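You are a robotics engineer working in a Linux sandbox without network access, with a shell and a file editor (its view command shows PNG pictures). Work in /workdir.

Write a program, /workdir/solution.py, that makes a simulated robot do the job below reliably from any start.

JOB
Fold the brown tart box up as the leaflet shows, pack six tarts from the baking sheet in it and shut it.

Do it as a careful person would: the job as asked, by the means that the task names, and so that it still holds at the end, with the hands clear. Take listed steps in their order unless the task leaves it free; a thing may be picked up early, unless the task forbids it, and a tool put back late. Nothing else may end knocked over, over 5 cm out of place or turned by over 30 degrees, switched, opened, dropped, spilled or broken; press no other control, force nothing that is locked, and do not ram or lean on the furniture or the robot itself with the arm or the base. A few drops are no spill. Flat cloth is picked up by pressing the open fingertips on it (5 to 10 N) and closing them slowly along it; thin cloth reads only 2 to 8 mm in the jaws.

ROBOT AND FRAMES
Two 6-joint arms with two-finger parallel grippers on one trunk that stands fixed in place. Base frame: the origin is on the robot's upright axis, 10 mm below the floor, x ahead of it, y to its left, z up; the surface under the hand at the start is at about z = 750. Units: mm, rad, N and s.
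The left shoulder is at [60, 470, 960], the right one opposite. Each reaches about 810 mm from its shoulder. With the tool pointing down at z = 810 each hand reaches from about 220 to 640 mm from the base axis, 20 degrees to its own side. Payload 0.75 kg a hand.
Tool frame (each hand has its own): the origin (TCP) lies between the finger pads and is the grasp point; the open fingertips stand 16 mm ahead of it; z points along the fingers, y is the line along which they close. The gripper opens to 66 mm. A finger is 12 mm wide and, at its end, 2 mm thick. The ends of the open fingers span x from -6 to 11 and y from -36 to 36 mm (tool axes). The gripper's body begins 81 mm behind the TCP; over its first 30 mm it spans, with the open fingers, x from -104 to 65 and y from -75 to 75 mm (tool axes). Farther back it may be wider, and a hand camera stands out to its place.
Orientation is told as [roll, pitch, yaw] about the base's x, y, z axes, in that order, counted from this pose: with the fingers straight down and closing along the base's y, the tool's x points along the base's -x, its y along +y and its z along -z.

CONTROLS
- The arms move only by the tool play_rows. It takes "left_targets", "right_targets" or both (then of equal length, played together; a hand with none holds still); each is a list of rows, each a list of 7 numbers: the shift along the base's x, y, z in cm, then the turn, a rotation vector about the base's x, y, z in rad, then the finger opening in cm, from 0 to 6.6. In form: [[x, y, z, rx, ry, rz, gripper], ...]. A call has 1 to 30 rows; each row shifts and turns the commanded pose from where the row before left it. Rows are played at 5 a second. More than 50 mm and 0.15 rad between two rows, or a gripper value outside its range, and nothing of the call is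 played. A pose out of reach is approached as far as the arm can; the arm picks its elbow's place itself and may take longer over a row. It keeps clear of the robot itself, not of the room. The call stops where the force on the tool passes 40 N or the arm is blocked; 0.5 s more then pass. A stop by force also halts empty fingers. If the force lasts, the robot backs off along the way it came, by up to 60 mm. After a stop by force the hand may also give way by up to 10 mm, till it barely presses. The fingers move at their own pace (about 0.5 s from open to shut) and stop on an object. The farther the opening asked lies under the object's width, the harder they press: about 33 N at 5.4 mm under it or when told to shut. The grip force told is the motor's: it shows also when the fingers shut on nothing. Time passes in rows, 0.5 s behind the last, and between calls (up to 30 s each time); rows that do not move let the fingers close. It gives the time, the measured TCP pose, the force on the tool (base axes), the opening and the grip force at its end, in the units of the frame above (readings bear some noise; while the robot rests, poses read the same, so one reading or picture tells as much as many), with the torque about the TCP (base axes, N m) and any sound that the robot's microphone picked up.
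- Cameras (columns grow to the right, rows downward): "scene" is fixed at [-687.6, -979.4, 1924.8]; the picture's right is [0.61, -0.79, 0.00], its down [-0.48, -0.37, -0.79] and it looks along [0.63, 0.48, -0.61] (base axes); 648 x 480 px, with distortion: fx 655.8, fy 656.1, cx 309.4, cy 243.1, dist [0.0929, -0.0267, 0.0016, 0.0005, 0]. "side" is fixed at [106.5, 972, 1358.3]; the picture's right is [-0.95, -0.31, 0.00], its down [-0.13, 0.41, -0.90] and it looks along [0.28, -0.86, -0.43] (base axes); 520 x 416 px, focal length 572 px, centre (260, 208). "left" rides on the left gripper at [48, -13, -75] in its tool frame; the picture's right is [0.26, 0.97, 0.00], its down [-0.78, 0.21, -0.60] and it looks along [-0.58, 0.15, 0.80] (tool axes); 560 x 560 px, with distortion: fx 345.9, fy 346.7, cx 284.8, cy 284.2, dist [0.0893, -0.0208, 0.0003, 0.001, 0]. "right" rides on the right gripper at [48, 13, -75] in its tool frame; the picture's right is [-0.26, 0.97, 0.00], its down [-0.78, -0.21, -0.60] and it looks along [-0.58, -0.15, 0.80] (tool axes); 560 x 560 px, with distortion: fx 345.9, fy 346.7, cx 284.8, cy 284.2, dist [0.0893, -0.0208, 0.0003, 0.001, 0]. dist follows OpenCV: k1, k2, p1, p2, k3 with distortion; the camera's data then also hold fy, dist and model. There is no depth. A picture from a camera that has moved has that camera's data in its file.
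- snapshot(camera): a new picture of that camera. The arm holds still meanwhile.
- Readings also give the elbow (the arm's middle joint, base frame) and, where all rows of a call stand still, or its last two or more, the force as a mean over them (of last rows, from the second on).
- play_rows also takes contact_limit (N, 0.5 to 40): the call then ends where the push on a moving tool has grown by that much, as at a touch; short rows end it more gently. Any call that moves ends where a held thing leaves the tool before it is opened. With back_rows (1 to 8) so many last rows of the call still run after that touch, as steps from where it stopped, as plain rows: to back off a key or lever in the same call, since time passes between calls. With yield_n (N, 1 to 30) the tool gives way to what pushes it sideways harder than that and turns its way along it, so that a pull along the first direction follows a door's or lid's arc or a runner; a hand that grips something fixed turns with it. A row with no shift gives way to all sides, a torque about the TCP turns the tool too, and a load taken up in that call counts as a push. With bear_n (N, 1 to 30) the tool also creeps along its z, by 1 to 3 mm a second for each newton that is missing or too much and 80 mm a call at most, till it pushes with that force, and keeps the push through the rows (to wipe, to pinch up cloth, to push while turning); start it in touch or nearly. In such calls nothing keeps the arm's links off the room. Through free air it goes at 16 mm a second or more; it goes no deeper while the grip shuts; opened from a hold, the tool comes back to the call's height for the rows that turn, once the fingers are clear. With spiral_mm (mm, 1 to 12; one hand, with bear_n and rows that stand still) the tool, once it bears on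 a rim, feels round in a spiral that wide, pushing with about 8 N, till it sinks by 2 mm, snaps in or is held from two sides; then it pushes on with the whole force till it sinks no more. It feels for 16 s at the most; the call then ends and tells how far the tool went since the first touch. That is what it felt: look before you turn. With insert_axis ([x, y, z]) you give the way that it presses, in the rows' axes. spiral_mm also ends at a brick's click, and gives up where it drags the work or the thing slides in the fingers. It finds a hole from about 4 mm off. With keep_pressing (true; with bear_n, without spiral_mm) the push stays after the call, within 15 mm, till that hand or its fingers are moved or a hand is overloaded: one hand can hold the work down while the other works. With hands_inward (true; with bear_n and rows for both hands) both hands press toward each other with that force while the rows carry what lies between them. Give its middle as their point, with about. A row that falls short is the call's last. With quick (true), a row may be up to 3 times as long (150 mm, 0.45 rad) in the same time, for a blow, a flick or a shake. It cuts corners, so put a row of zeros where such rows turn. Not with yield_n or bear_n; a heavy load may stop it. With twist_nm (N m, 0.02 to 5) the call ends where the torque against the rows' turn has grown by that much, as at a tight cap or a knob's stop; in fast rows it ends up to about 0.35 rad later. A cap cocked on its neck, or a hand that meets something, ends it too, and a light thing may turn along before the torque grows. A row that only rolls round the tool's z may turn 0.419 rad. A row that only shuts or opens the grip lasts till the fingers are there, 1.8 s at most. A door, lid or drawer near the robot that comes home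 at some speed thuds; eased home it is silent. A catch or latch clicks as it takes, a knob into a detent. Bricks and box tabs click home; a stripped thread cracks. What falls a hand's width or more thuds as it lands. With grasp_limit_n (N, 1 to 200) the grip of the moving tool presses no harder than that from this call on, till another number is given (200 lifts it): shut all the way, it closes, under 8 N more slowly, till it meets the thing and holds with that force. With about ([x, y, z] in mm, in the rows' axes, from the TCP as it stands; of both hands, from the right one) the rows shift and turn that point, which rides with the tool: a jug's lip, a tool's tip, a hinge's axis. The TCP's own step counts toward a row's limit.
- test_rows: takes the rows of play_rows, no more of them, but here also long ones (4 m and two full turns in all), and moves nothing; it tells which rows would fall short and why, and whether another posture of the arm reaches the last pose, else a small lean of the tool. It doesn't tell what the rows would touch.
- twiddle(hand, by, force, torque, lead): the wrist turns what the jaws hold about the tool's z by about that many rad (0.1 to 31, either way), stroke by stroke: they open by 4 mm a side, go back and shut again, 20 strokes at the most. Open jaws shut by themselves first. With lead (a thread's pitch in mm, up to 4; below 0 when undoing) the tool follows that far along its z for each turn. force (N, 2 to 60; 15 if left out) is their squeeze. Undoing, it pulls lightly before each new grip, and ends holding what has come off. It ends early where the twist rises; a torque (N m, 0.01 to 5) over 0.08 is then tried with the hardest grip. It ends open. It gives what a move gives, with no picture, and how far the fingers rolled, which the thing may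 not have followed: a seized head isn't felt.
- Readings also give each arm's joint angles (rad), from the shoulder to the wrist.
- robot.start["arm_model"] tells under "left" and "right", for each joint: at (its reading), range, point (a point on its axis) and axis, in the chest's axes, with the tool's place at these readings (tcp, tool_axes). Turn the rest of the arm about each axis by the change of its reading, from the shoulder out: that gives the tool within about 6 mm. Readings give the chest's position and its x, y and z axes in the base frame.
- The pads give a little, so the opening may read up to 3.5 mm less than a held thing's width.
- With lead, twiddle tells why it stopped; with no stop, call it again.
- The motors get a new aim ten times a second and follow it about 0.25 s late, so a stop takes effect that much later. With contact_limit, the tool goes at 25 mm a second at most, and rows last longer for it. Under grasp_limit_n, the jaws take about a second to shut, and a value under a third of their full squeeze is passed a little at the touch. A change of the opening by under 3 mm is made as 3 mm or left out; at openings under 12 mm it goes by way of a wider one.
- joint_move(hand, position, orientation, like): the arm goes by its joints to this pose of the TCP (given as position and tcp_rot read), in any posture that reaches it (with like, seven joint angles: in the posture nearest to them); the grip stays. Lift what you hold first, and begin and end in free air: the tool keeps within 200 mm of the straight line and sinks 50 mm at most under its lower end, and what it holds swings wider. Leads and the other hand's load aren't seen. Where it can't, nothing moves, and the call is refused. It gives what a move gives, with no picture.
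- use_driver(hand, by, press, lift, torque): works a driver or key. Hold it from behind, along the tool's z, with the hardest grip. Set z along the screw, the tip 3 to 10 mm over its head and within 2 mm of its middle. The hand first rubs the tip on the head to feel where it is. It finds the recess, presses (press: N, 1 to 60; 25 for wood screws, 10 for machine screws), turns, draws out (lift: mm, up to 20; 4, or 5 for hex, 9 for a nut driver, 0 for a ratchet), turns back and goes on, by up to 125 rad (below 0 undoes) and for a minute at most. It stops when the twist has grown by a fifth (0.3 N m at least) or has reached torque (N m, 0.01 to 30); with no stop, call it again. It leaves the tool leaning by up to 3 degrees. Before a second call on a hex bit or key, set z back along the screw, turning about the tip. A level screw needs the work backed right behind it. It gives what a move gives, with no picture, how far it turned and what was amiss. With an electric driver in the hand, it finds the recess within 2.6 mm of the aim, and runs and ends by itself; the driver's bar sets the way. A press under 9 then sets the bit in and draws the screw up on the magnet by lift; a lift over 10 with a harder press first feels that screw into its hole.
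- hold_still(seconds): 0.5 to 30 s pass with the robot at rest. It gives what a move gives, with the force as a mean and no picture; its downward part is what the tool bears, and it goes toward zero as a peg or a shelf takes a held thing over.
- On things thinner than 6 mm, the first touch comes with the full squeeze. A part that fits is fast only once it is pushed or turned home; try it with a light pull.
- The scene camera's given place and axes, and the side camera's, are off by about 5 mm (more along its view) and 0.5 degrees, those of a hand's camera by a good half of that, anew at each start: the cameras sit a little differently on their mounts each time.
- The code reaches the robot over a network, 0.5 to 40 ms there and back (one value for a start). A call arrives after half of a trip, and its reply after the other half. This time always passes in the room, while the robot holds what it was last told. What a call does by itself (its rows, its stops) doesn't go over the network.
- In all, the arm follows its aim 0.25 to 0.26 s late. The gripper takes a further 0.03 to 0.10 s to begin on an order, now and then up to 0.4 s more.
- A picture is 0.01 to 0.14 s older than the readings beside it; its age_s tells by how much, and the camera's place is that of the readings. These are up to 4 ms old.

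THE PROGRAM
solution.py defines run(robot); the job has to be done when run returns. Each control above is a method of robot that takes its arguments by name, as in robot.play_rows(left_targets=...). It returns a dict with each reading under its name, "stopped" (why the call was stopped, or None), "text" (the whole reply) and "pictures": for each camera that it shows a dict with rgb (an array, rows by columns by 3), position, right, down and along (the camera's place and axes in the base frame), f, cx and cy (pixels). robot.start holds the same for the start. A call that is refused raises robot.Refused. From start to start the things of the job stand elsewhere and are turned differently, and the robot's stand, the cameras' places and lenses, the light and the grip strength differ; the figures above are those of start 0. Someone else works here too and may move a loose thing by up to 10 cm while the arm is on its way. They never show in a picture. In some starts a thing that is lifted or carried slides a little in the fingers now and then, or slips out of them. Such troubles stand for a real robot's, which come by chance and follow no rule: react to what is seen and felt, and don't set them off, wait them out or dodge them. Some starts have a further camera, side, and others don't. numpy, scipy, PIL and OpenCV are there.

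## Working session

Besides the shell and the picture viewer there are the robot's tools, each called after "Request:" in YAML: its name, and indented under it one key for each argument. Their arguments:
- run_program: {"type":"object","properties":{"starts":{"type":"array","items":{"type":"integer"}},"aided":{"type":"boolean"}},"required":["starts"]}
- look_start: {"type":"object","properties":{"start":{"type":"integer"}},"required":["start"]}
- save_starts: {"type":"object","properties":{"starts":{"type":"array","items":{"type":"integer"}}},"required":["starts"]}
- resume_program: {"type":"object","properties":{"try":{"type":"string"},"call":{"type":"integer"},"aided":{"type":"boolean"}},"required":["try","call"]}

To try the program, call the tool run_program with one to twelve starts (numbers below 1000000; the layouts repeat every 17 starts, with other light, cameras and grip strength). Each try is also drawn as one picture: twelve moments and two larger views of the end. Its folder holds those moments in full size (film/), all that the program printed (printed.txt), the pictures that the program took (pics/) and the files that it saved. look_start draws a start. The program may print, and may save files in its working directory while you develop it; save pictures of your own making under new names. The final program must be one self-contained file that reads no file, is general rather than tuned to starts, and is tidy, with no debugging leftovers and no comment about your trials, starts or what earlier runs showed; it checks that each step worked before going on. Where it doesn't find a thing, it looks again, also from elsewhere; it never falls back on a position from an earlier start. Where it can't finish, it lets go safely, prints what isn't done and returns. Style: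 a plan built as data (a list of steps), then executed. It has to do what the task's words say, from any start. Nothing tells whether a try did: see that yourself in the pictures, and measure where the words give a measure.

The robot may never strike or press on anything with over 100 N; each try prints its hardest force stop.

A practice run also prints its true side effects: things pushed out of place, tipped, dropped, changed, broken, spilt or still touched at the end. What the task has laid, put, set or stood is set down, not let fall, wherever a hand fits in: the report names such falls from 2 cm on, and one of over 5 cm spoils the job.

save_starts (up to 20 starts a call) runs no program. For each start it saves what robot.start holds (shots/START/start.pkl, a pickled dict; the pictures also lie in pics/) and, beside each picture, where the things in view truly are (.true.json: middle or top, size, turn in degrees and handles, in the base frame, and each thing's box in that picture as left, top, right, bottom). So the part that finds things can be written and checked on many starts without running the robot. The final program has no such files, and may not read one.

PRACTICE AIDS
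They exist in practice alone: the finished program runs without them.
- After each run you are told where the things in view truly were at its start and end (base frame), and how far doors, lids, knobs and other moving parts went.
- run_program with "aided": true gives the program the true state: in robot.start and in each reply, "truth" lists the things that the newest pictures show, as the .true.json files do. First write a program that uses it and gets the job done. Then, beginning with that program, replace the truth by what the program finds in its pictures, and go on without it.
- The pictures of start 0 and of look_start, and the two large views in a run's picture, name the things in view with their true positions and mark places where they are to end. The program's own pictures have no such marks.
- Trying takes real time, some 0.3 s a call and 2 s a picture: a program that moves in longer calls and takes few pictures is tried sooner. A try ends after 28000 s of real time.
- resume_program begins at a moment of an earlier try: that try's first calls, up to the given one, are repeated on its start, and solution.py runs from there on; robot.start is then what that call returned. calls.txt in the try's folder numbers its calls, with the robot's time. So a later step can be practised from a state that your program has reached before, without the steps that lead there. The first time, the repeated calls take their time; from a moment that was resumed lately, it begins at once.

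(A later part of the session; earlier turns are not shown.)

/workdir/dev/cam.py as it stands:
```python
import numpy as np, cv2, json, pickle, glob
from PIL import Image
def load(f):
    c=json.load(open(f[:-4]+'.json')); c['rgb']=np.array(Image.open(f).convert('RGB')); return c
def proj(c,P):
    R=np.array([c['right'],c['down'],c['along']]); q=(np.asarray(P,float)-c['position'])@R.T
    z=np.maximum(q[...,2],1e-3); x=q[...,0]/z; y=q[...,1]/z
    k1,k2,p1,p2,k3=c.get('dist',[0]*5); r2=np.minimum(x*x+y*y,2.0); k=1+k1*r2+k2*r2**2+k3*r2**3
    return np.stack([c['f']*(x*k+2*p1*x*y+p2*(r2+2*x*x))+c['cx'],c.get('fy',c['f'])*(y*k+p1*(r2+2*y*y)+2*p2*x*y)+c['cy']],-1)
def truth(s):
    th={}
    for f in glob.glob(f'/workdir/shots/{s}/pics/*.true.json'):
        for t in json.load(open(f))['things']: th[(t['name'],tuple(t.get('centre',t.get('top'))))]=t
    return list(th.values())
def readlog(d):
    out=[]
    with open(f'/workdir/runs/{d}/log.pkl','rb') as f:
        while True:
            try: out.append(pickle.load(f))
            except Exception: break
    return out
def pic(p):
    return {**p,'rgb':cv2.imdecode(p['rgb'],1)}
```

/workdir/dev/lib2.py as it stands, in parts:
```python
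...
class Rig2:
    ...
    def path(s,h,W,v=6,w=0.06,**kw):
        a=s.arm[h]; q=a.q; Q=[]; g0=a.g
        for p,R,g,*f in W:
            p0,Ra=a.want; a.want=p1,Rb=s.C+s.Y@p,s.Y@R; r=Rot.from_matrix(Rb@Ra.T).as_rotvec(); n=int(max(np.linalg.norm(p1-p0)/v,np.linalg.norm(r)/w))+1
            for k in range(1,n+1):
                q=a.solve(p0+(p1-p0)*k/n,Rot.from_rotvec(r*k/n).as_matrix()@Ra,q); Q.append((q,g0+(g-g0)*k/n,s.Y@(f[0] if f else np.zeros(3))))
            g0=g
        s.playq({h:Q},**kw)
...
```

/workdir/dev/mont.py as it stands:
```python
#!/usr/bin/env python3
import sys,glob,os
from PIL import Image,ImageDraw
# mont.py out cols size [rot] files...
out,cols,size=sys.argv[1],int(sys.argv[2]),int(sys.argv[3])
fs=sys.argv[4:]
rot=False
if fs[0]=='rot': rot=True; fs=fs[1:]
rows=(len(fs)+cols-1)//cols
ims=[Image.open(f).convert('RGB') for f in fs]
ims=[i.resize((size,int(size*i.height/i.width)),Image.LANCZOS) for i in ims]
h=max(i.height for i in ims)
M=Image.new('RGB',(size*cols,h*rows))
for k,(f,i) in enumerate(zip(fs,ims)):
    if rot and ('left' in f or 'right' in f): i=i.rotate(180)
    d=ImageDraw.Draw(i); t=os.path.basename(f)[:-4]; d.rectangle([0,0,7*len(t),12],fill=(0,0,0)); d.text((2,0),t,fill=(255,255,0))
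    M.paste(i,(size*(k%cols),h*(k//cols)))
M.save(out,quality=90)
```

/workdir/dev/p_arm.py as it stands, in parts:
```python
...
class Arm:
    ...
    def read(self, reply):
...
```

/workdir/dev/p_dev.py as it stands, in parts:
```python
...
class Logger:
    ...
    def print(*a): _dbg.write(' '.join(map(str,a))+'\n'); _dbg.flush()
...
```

View /workdir/runs/055_start5/film.png

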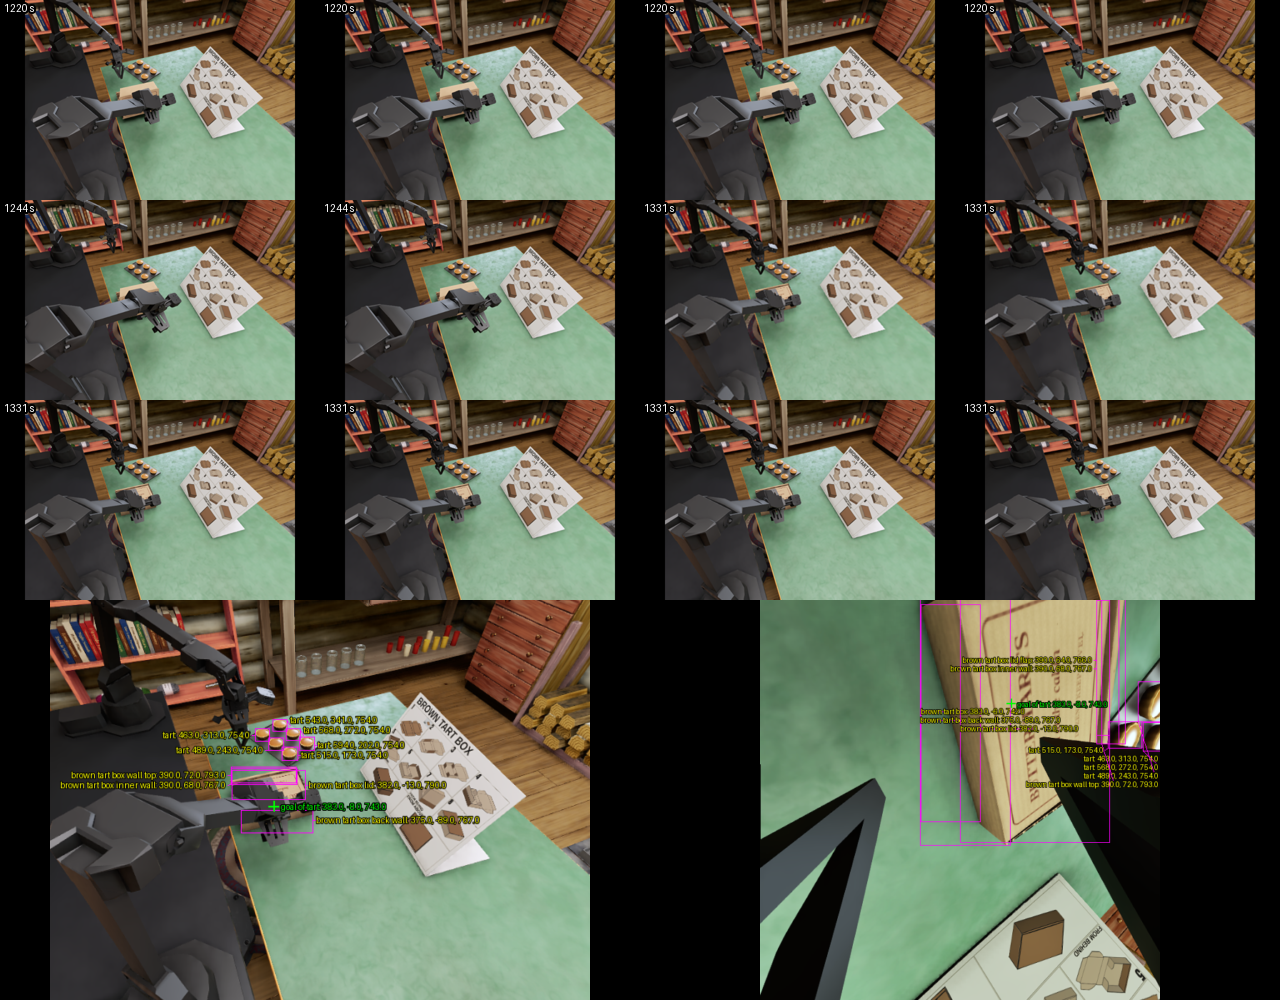

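```bash
cd /workdir; cat dev/fit0.py dev/mkcal.py dev/kfit2.py dev/plot.py
```

```text
from cam import *
from scipy.spatial.transform import Rotation as Rot
from scipy.ndimage import map_coordinates
half=[(0,190),(39,190),(39,192.5),(67,192.5),(67,190),(102,190),(102,133),(105,133),(105,82),(108,82),(108,136),(147,136),(157,120),(157,78),(158.5,78),(158.5,-78),(157,-78),(157,-120),(147,-136),(108,-136),(108,-82),(105,-82),(105,-132),(102,-136),(116,-139),(130,-152),(146,-180),(146,-245),(112,-283),(100,-285),(95,-329),(0,-329)]
try: half=json.load(open('half.json'))
except Exception: pass
def outline(half): return np.array(half+[(-x,y) for x,y in half[::-1]],float)
def samples(step=4):
    o=outline(half); P=[];N=[]
    for a,b in zip(o[:-1],o[1:]):
        L=np.linalg.norm(b-a)
        if L<8: continue
        m=(a+b)/2
        if 103<abs(m[0])<111 and 80<abs(m[1])<134: continue
        t=(b-a)/L
        for u in np.arange(2,L-1.9,step): P.append(a+t*u); N.append([-t[1],t[0]])
    return np.array(P),np.array(N)
P2,N2=samples()
def cam_of(c,T):
    return {**c,'position':T[1],'right':T[0][0],'down':T[0][1],'along':T[0][2]}
def upd(T,d): return (T[0]@Rot.from_rotvec(d[3:]).as_matrix().T,T[1]+d[:3])
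def fit(c,T,ranges=(40,30,20,10,5,3,3)):
    im=c['rgb'].astype(np.float32)
    ims=cv2.GaussianBlur(im,(0,0),0.8)
    chroma=(ims[...,0]-ims[...,1])/(ims[...,0]+ims[...,1]+20); red=ims[...,0]
    dark=cv2.dilate((ims.max(2)<60).astype(np.uint8),np.ones((9,9)))
    H,W=red.shape
    for r in ranges:
        facing=((T[1][:2]-P2)*N2).sum(1)>0
        P=np.c_[P2,np.where(facing,0,3.0)]
        uv=proj(cam_of(c,T),P); tn=proj(cam_of(c,T),P+np.c_[-N2[:,1],N2[:,0],0*N2[:,0]]*0.5)-uv; no=proj(cam_of(c,T),P+np.c_[N2,0*N2[:,0]]*0.5)-uv
        n=np.c_[tn[:,1],-tn[:,0]]; n/=np.linalg.norm(n,axis=1)[:,None]+1e-9; n*=np.sign((n*no).sum(1))[:,None]
        s=np.arange(-r-2,r+2.01,0.5); X=uv[:,None]+n[:,None]*s[None,:,None]
        g=lambda a,o=1:map_coordinates(a,[X[...,1],X[...,0]],order=o,mode='nearest')
        v=g(red); ch=g(chroma); dk=g(dark,0)
        ins=(X[...,0]>2)&(X[...,0]<W-3)&(X[...,1]>2)&(X[...,1]<H-3)
        d=(v[:,2:-6]-v[:,6:-2])*((ch[:,:-8]-ch[:,8:])>0.03)*(dk[:,4:-4]==0)*ins[:,4:-4]
        k=d[:,1:-1].argmax(1)+1; i=np.arange(len(k)); ok=d[i,k]>12
        a,b,e=d[i,k-1],d[i,k],d[i,k+1]
        off=s[4:-4][k]+0.5*np.clip(0.5*(a-e)/np.minimum(a-2*b+e,-1e-6),-.5,.5)
        if ok.sum()<30: return None
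        tgt=(uv+n*off[:,None])[ok]; n=n[ok]; P=P[ok]
        for it in range(6):
            f=lambda T:((proj(cam_of(c,T),P)-tgt)*n).sum(1)
            r0=f(T); J=np.stack([(f(upd(T,np.eye(6)[j]*e))-r0)/e for j,e in enumerate([.01]*3+[1e-5]*3)],1)
            sc=max(0.4,r/(2+2*it)); w=1/(1+(r0/sc)**2)
            Hs=J.T@(J*w[:,None])
            T=upd(T,-np.linalg.solve(Hs+np.diag([1e-2]*3+[1e3]*3)*sc*sc,J.T@(w*r0)))
    r0=f(T)
    return dict(T=T,n=int((abs(r0)<1).sum()),nall=len(r0),med=np.median(abs(r0)),cov=np.linalg.inv(Hs+1e-9*np.eye(6)),P=P,tgt=tgt,nrm=n,res=r0)
def rz(a): return Rot.from_euler('z',a).as_matrix()
if __name__=='__main__':
  import sys
  for s in (5,13,12,7):
    L=readlog(f'003_start{s}')
    b=[t for t in L[0][2]['truth'] if t['name']=='brown tart box'][0]
    C=np.array(b['centre'][:2]+[b['foot_top_z'][0]]); Y=rz(np.radians(b['yaw']-180))
    res=[]
    for i,(name,kw,o) in enumerate(L):
        if name!='snapshot': last=o; continue
        h=kw['camera']; c=pic(o['pictures'][h])
        T0=(np.array([c['right'],c['down'],c['along']])@Y,(c['position']-C)@Y)
        F=fit(c,T0)
        if F is None: continue
        F.update(i=i,h=h,T0=T0,last=last); res.append(F)
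        if s==5 and len(res)%3==0: print(i,h,F['n'],F['nall'],round(F['med'],2),np.sqrt(np.diag(F['cov'])[:3]).round(1),(F['T'][1]-T0[1]).round(1),np.degrees(Rot.from_matrix(F['T'][0].T@T0[0]).as_rotvec()).round(1))
    pickle.dump(res,open(f'fits{s}.pkl','wb'))
from kfit import *
out={}
for s in (5,13,12,7):
    res=pickle.load(open(f'fits{s}.pkl','rb'))
    for h in ('right','left'):
        D=[];mm=[]
        for F in res:
            if F['h']!=h: continue
            o=F['last']; p,R=np.array(o[h+'_position']),rpy(*o[h+'_tcp_rot']); q=ik(h,p,R); c=F['c']; Rc=np.array([c['right'],c['down'],c['along']]).T
            mm.append(np.r_[R.T@(c['position']-p),Rot.from_matrix(R.T@Rc).as_rotvec()])
            if F['n']<100 or F['n']<0.75*F['nall']: continue
            D.append((q,F,np.linalg.inv(np.linalg.cholesky(F['cov']*1.0+np.diag([.5**2]*3+[.001**2]*3)))))
        m0=np.mean(mm,0)
        def f(x):
            o=[]
            for q,F,Wh in D:
                p,R=fk(h,q+x[:6]); p,R=p+x[6:9]+R@(m0[:3]+x[9:12]),R@Rot.from_rotvec(x[12:]).as_matrix()@Rot.from_rotvec(m0[3:]).as_matrix()
                o.append(Wh@np.r_[(p-F['C'])@F['Y']-F['T'][1],Rot.from_matrix(F['Y'].T@R@F['T'][0]).as_rotvec()])
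            return np.concatenate(o)
        sg=np.array([.05]*6+[3]*6+[.005]*3)
        x=least_squares(lambda z:np.r_[f(z*sg),z],np.zeros(15),loss='soft_l1',f_scale=2).x*sg
        out.setdefault(int(round(F['C'][0])),{})[h]=x.round(5).tolist()
open('cal.py','w').write('CAL='+repr(out)+'\n')
from kfit import *
def cmds(L):
    o=L[0][2]; c={h:[np.array(o[h+'_position']),rpy(*o[h+'_tcp_rot'])] for h in SIDE}; out=[]
    for n,kw,o in L:
        for h in SIDE:
            for r in kw.get(h+'_targets',[]): c[h]=[c[h][0]+10*np.array(r[:3]),Rot.from_rotvec(r[3:6]).as_matrix()@c[h][1],c[h][0],c[h][1]] if any(r[:6]) else c[h]
        out.append(dict(c))
    return out
if __name__=='__main__':
  G=dict(off=(6,.05),c=(6,.02),b=(6,.02),m=(3,3),mr=(3,.005),B=(3,5),dirb=(6,.02),gain=(6,.03),yaw=(3,.01),link=(6,3),cyc=(12,.02))
  ix={};n=0
  for k,(m,s) in G.items(): ix[k]=slice(n,n+m); n+=m
  for s in (5,13,12,7):
    res=pickle.load(open(f'fits{s}.pkl','rb')); CM=cmds(readlog(f'003_start{s}'))
    for h in ('right',):
        D=[];mm=[]
        for F in res:
            if F['h']!=h: continue
            o=F['last']; p,R=np.array(o[h+'_position']),rpy(*o[h+'_tcp_rot']); c=F['c']; Rc=np.array([c['right'],c['down'],c['along']]).T
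            mm.append(np.r_[R.T@(c['position']-p),Rot.from_matrix(R.T@Rc).as_rotvec()])
        m0=np.mean(mm,0); Rm=Rot.from_rotvec(m0[3:]).as_matrix()
        for F in res:
            if F['h']!=h or F['n']<100 or F['n']<0.75*F['nall']: continue
            c=F['c']; R=np.array([c['right'],c['down'],c['along']]).T@Rm.T; q=ik(h,c['position']-R@m0[:3],R)
            cm=CM[F['i']][h]; dq=ik(h,*cm[:2])-ik(h,*cm[2:])
            Wh=np.linalg.inv(np.linalg.cholesky(F['cov']*1.0+np.diag([.2**2]*3+[.0005**2]*3)))
            D.append((q,grav(h,q),F,Wh,np.tanh(dq/0.003)))
        def err(x):
            out=[];spot=[]
            for q,g,F,Wh,dr in D:
                qq=q+x[ix['off']]+x[ix['c']]*g+x[ix['b']]*np.tanh(g/0.03)+x[ix['dirb']]*dr+x[ix['gain']]*q+x[ix['cyc']][:6]*np.sin(q)+x[ix['cyc']][6:]*np.cos(q)
                p,R=fk(h,qq); l=x[ix['link']]; A=rz(qq[0])@ry(qq[1]); p=p+A@l[:3]+A@ry(qq[2])@l[3:]
                Q=Rot.from_rotvec(x[ix['yaw']]).as_matrix(); p=Q@(p-F['C'])+x[ix['B']]; R=Q@R
                p,R=p+R@(m0[:3]+x[ix['m']]),R@Rot.from_rotvec(x[ix['mr']]).as_matrix()@Rm
                p=p@F['Y']; R=F['Y'].T@R
                out.append(np.r_[p-F['T'][1],Rot.from_matrix(R@F['T'][0]).as_rotvec()])
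                P=F['P'].mean(0); spot.append(p+R@F['T'][0]@(P-F['T'][1])-P)
            return np.array(out),np.array(spot)
        f=lambda x:np.concatenate([d[3]@e for d,e in zip(D,err(x)[0])])
        x0=np.zeros(n)
        for extra in ([],[],['B'],['B','yaw'],['c'],['b'],['dirb'],['gain'],['link'],['cyc'],['B','yaw','c','dirb'],['B','yaw','c','b','gain','link','cyc']):
            sg=np.full(n,1e-9)
            for k in ['off','m','mr']+extra: sg[ix[k]]=G[k][1]
            if not extra: f0=f(x0); J=np.stack([(f(x0+np.eye(n)[j]*1e-5)-f0)/1e-5 for j in range(n)],1); xl=x0.copy()
            x=np.linalg.solve(J.T@J+np.diag(sg**-2),J.T@(J@xl-f0))
            if not extra: x0=x
            print(s,extra,np.sqrt(np.mean(f(x)**2)).round(2),'spot',err(x)[1].std(0),*[(x[ix[k]]*(1 if G[k][1]>1 else 57.3)) for k in extra][:4])
import numpy as np, cv2
COL=[(200,0,0),(0,140,0),(0,0,220),(200,120,0),(150,0,150),(0,150,150)]
def plot(series,title='',w=450,h=300,line=True):
    im=np.full((h,w,3),255,np.uint8); X=np.concatenate([np.asarray(s[0],float) for s in series]); Y=np.concatenate([np.asarray(s[1],float) for s in series])
    def rng(v):
        a,b=v.min(),v.max(); m=(b-a)*.05+1e-6; a-=m; b+=m; st=10**np.floor(np.log10((b-a)/3)); st*=[k for k in (1,2,5,10) if (b-a)/st/k<9][0]
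        return a,b,np.arange(np.ceil(a/st),b/st)*st
    xa,xb,xt=rng(X); ya,yb,yt=rng(Y); f=lambda x,y:(int(40+(x-xa)/(xb-xa)*(w-45)),int(h-20-(y-ya)/(yb-ya)*(h-38)))
    for t in xt: cv2.line(im,f(t,ya),f(t,yb),(225,)*3); cv2.putText(im,'%g'%round(t,6),(f(t,ya)[0]-10,h-5),0,.4,(0,0,0))
    for t in yt: cv2.line(im,f(xa,t),f(xb,t),(225,)*3); cv2.putText(im,'%g'%round(t,6),(0,f(xa,t)[1]+4),0,.4,(0,0,0))
    for s,c in zip(series,COL*9):
        P=[f(x,y) for x,y in zip(*s)]
        if line: cv2.polylines(im,[np.array(P)],False,c[::-1],1,cv2.LINE_AA)
        for p in P: cv2.circle(im,p,2,c[::-1],-1)
    cv2.putText(im,title,(45,13),0,.45,(0,0,0)); return im
def grid(ims,cols,f='/tmp/p.png'):
    ims=ims+[ims[0]*0+255]*(-len(ims)%cols); cv2.imwrite(f,np.vstack([np.hstack(ims[i:i+cols]) for i in range(0,len(ims),cols)]))
```

View /workdir/pics/a.jpg

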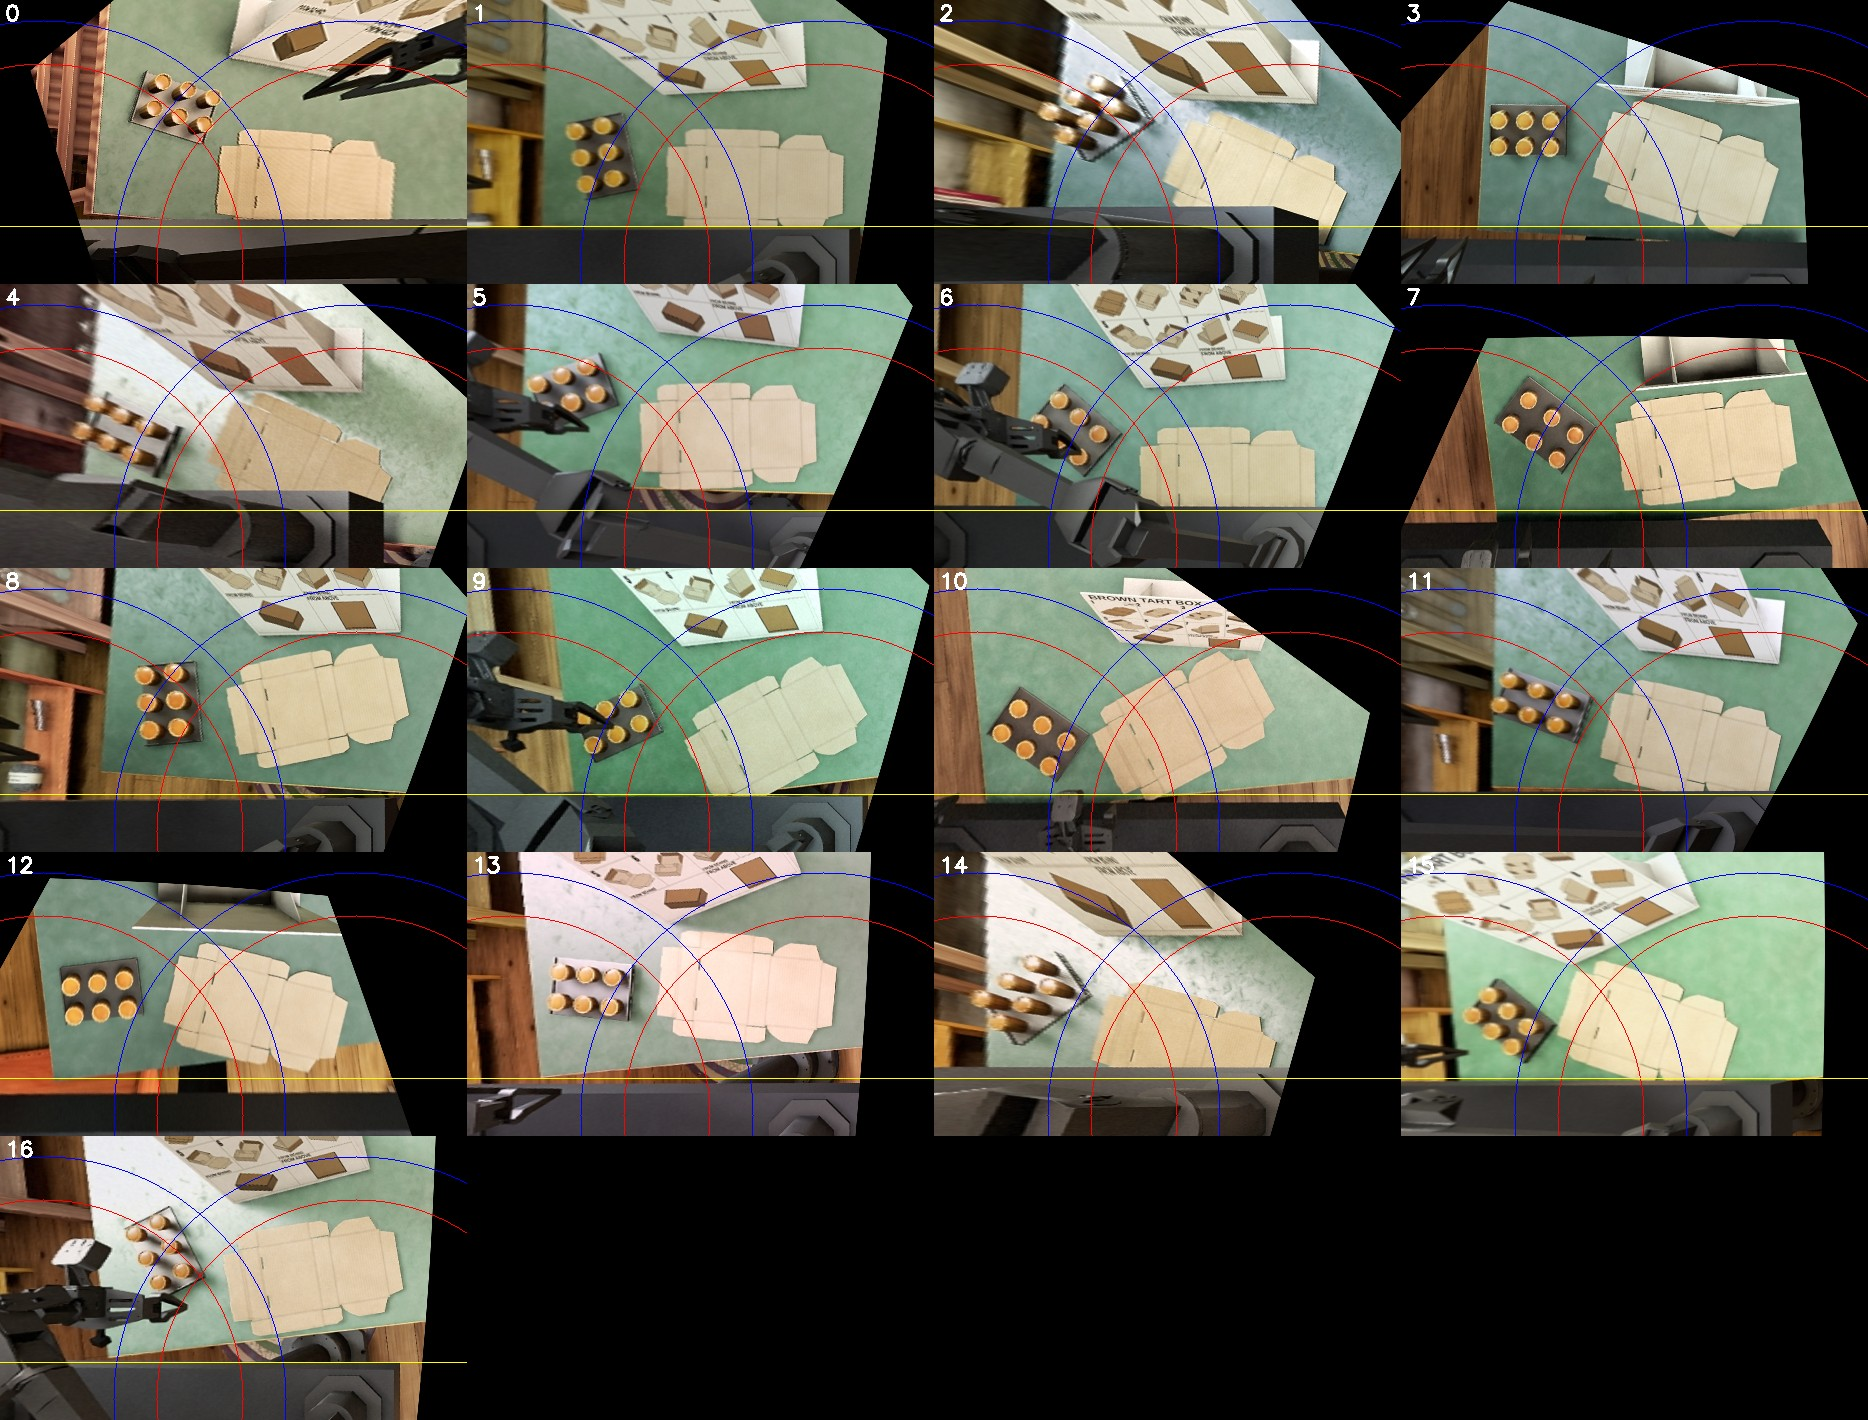

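```bash
cd /workdir && cat > /tmp/ls.py <<'E'
import sys; sys.path.insert(0,'/workdir/dev')
from cam import *
import os
for d in sorted(os.listdir('/workdir/runs')):
    if int(d[:3])<19: continue
    try: L=readlog(d)
    except Exception: continue
    print(d,' '.join(f"{i}{kw['camera'][0]}" for i,(n,kw,o) in enumerate(L) if n=='snapshot'))
E
python3 /tmp/ls.py | cut -c1-150; du -sh runs; df -h /workdir | tail -1
```

```text
019_start5 8r 52r 82r 106r 121r 122s
020_start5 8r 17r 32r 48r 64r 78r 79s
021_start5 8r 16r 25r 33r 41r 48r 49s
022_start5 8r 28r 43r 51r 66r 74r 88r 97r
023_start5 8r 29r 45r 62r 79r 88r 114r 115s
024_start5 8r 16r 22r 24r 31r 34r 40r 42r 49r 52r 60r 69r 76r 77s
025_start5 8r 16r 22r 24r 30r 32r 38r 40r 46r 48r 56r 64r 72r 80r 88r 95r 96s
026_start5 12r 23l 30l 31r 33l 34r 35s
027_start5 12r 17l 23l 24r 27r 28l 38l 39r 42l 43r 44s
028_start5 12r 17l 24l 25r 28r 29l 38l 39r 42l 43r 44s
029_start5 8r 16r 31r 45r 46s
030_start5 8r 16r 22r 24r 30r 32r 38r 40r 46r 48r 56r 100r 101s
031_start5 8r 34r 35s
032_start5 12r 26r 34r 39l 44l 45r 48r 49l 59l 60r 64l 65r 66s
033_start5 12r 32r 40r 45l 49l 50r 53r 54l 64l 65r 69l 70r 71s
034_start5 12r 20r 27l 32l 33r 36r 37l 47l 48r 52l 53r 54s
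035_start5 8r 16r 32r 47r 48s
036_start5 8r 15r 17r 24r 26r 33r 35r 42r 44r 52r 83r 99r
037_start5 12r 20r 28r 35l 39l 40r 43r 44l 54l 55r 59l 60r 61s
038_start5 12r 20r 28r 35l 39l 40r 43r 44l 64l 65r 69l 70r 71s
039_start5 12r 50r 58r 66r
040_start12 8r
040_start13 8r
040_start7 8r
041_start5 8r 50r
042_start5 8r 58r
043_start5 12r 28r 36r 44r 52l 56l 57r 60r 61l 76l 77r 81l 82r 83s
044_start5 12r 19l
045_start5 12r 19l
046_start5 12r 19l 26r 27l 45l 46r 50l 51r 52s
047_start5 12r 19l 26r 27l 42l 43r 47l 48r 49s
048_start5 12r 20r 30r 39r 48r 53r 66l
049_start5 12r 17r 22r 27r 40l 42r 43s
050_start5 12r 17r 22r 27r 40l 43r 44s
051_start5 12r 13s 18r 28r 29s 32l 44s 46l 50l 53l 54s
052_start5 12r 20r 29r 38r 43r 48r 53r 63r 64s 67l 77l 83l 85l 91l 92r 94l 95r 96s
053_start5 11s 19l 25l 27l 30l 31r
054_start5 11s 20l 26l 28l 30l 31r
055_start5 11s 20l 26l 28l 35l 36r 38l 39r 40s
868M	runs
/dev/vda        252G  2.4G   79G   3% /
```

```bash
cd /workdir && cat > dev/lp.py <<'E'
"""montage of logged pictures: lp.py out cols size run:call ..."""
import sys; sys.path.insert(0,'/workdir/dev')
from cam import *
from functools import lru_cache
@lru_cache(3)
def log(r): return readlog(glob.glob(f'/workdir/runs/{r}*')[0].split('/')[-1])
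def get(a):
    r,i=a.split(':'); n,kw,o=log(r)[int(i)]; return pic(o['pictures'][kw['camera']])
def sheet(ims,cols,size,f,labels=()):
    ims=[cv2.resize(np.ascontiguousarray(i[...,::-1]),(size,size),interpolation=cv2.INTER_AREA) for i in ims]
    for i,l in zip(ims,labels): cv2.putText(i,str(l),(3,14),0,.5,(0,0,0),3); cv2.putText(i,str(l),(3,14),0,.5,(255,255,255),1)
    ims+=[ims[0]*0]*(-len(ims)%cols); cv2.imwrite(f,np.vstack([np.hstack(ims[i:i+cols]) for i in range(0,len(ims),cols)]))
if __name__=='__main__': sheet([get(a)['rgb'] for a in sys.argv[4:]],int(sys.argv[2]),int(sys.argv[3]),sys.argv[1],sys.argv[4:])
E
python3 dev/lp.py /tmp/m.jpg 3 500 019:8 035:47 036:44 042:58 043:44 052:38
```

```text
(no output)
```

View /tmp/m.jpg

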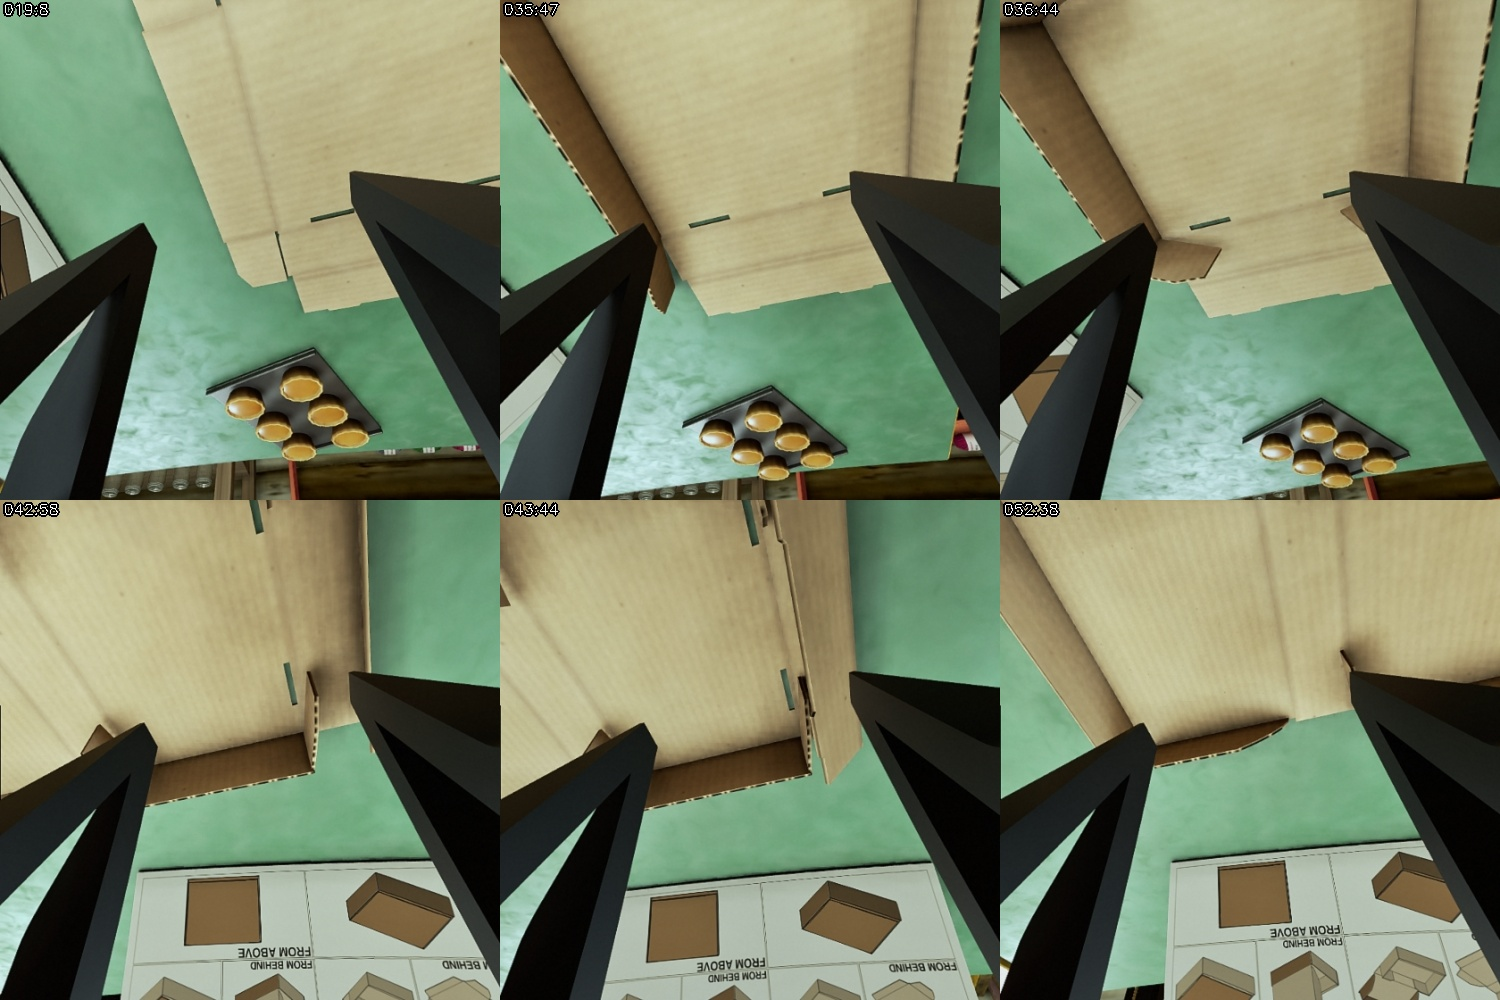

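```bash
cd /workdir && python3 - <<'E'
import sys; sys.path.insert(0,'dev')
from cam import *
L=readlog('055_start5'); n,kw,o=L[20]; print(o.keys(), o['text'][:200]); print({k:v for k,v in o['pictures']['left'].items() if k!='rgb'})
for s in range(17):
    T=truth(s)
    print(s,[(t['name'],t.get('centre'),t.get('size'),t.get('yaw'),t.get('tilt')) for t in T if 'tart' not in t['name']][:3])
print([t for t in truth(5) if t['name']=='tart'][0])
print(open('dev/half.json').read())
E
python3 dev/mont.py /tmp/m.jpg 6 300 $(for s in 0 1 2 3 4 6 7 8 9 10 11 12 13 14 15 16; do echo shots/$s/pics/*right.png; done) shots/13/pics/*left.png shots/4/pics/*left.png
```

```text
dict_keys(['stopped', 'text', 'taken', 'truth', 'pictures']) taken
{'position': array([313.1, 207. , 910. ]), 'right': array([-0.1705,  0.6907, -0.7027]), 'down': array([0.8088, 0.5054, 0.3006]), 'along': array([ 0.5627, -0.5172, -0.6448]), 'f': 345.9, 'cx': 284.8, 'cy': 284.2, 'fy': 346.7, 'dist': array([ 0.0893, -0.0208,  0.0003,  0.001 ,  0.    ]), 'model': 'radial', 'age_s': 0.093}
0 [('baking sheet', [520.0, 89.0, 755.0], [155.0, 226.0, 10.0], 162.0, 0)]
1 [('baking sheet', [381.0, 164.0, 736.0], [153.0, 231.0, 10.0], 102.0, 0)]
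2 [('baking sheet', [495.0, 74.0, 744.0], [153.0, 228.0, 11.0], -147.0, 0)]
3 [('baking sheet', [462.0, 207.0, 736.0], [149.0, 224.0, 10.0], 0.0, 0)]
4 []
5 [('baking sheet', [529.0, 257.0, 745.0], [164.0, 223.0, 10.0], 20.0, 0)]
6 [('baking sheet', [406.0, 166.0, 751.0], [171.0, 225.0, 10.0], -41.0, 0)]
7 [('baking sheet', [436.0, 180.0, 745.0], [172.0, 253.0, 10.0], -38.0, 0)]
8 [('baking sheet', [459.0, 80.0, 746.0], [163.0, 239.0, 10.0], 95.0, 0)]
9 [('baking sheet', [392.0, 145.0, 748.0], [156.0, 222.0, 11.0], -155.0, 0)]
10 [('baking sheet', [366.0, 281.0, 750.0], [169.0, 253.0, 10.0], -35.0, 0)]
11 [('baking sheet', [442.0, 171.0, 750.0], [148.0, 257.0, 10.0], -20.0, 0)]
12 [('baking sheet', [444.0, 296.0, 750.0], [165.0, 231.0, 10.0], 7.0, 0)]
13 [('baking sheet', [441.0, 219.0, 736.0], [168.0, 232.0, 10.0], -6.0, 0)]
14 [('baking sheet', [405.0, 279.0, 748.0], [158.0, 257.0, 11.0], 36.0, 0)]
15 [('baking sheet', [350.0, 274.0, 739.0], [149.0, 222.0, 11.0], 141.0, 0)]
16 []
{'name': 'tart', 'centre': [463.0, 313.0, 754.0], 'size': [53.0, 52.0, 20.0], 'yaw': 78.0, 'tilt': 0, 'foot_top_z': [744.0, 764.0], 'box': [139, 50, 212, 130]}
[[-2.404430865569792e-07, 186.8113584259593], [40.99340826992334, 186.80370760519824], [43.00450329726368, 189.80588372031656], [74.51201633985856, 189.80311919241925], [76.5179714669912, 186.80880451685238], [101.1359663789381, 186.75661384352117], [104.19445338420562, 132.6999808168718], [108.0, 132.7], [108.0, 78.0], [109.5, 78.0], [109.50002007996933, 136.13431019703336], [145.85706128947328, 136.13170803124913], [155.79798309443552, 116.22748859874301], [155.64124112083252, 78.00001195876173], [157.62866823974952, 78.00004032867902], [157.53380812539456, -77.99993521829211], [155.4987859078557, -78.00000075488359], [155.57807478593924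, -116.65986143918407], [145.7953032451437, -136.1416945977459], [109.49996967391985, -136.14096376434097], [109.5, -78.0], [106.5, -78.0], [106.5, -132.6], [101.86203144026943, -138.34691211788524], [112.9147296930721, -141.44196770749298], [125.21984060769859, -152.29611597738185], [136.05575385740624, -168.34963014745796], [144.9573225215243, -185.94830125017984], [144.93505618952244, -261.973284283487], [102.83860668164768, -278.58891602997403], [102.58816547582984, -285.59393506882316], [97.2856208854579, -285.59999427740695], [85.56379939524331, -327.99540353793185], [-1.709962804495321e-05, -327.98882787552606]]
```

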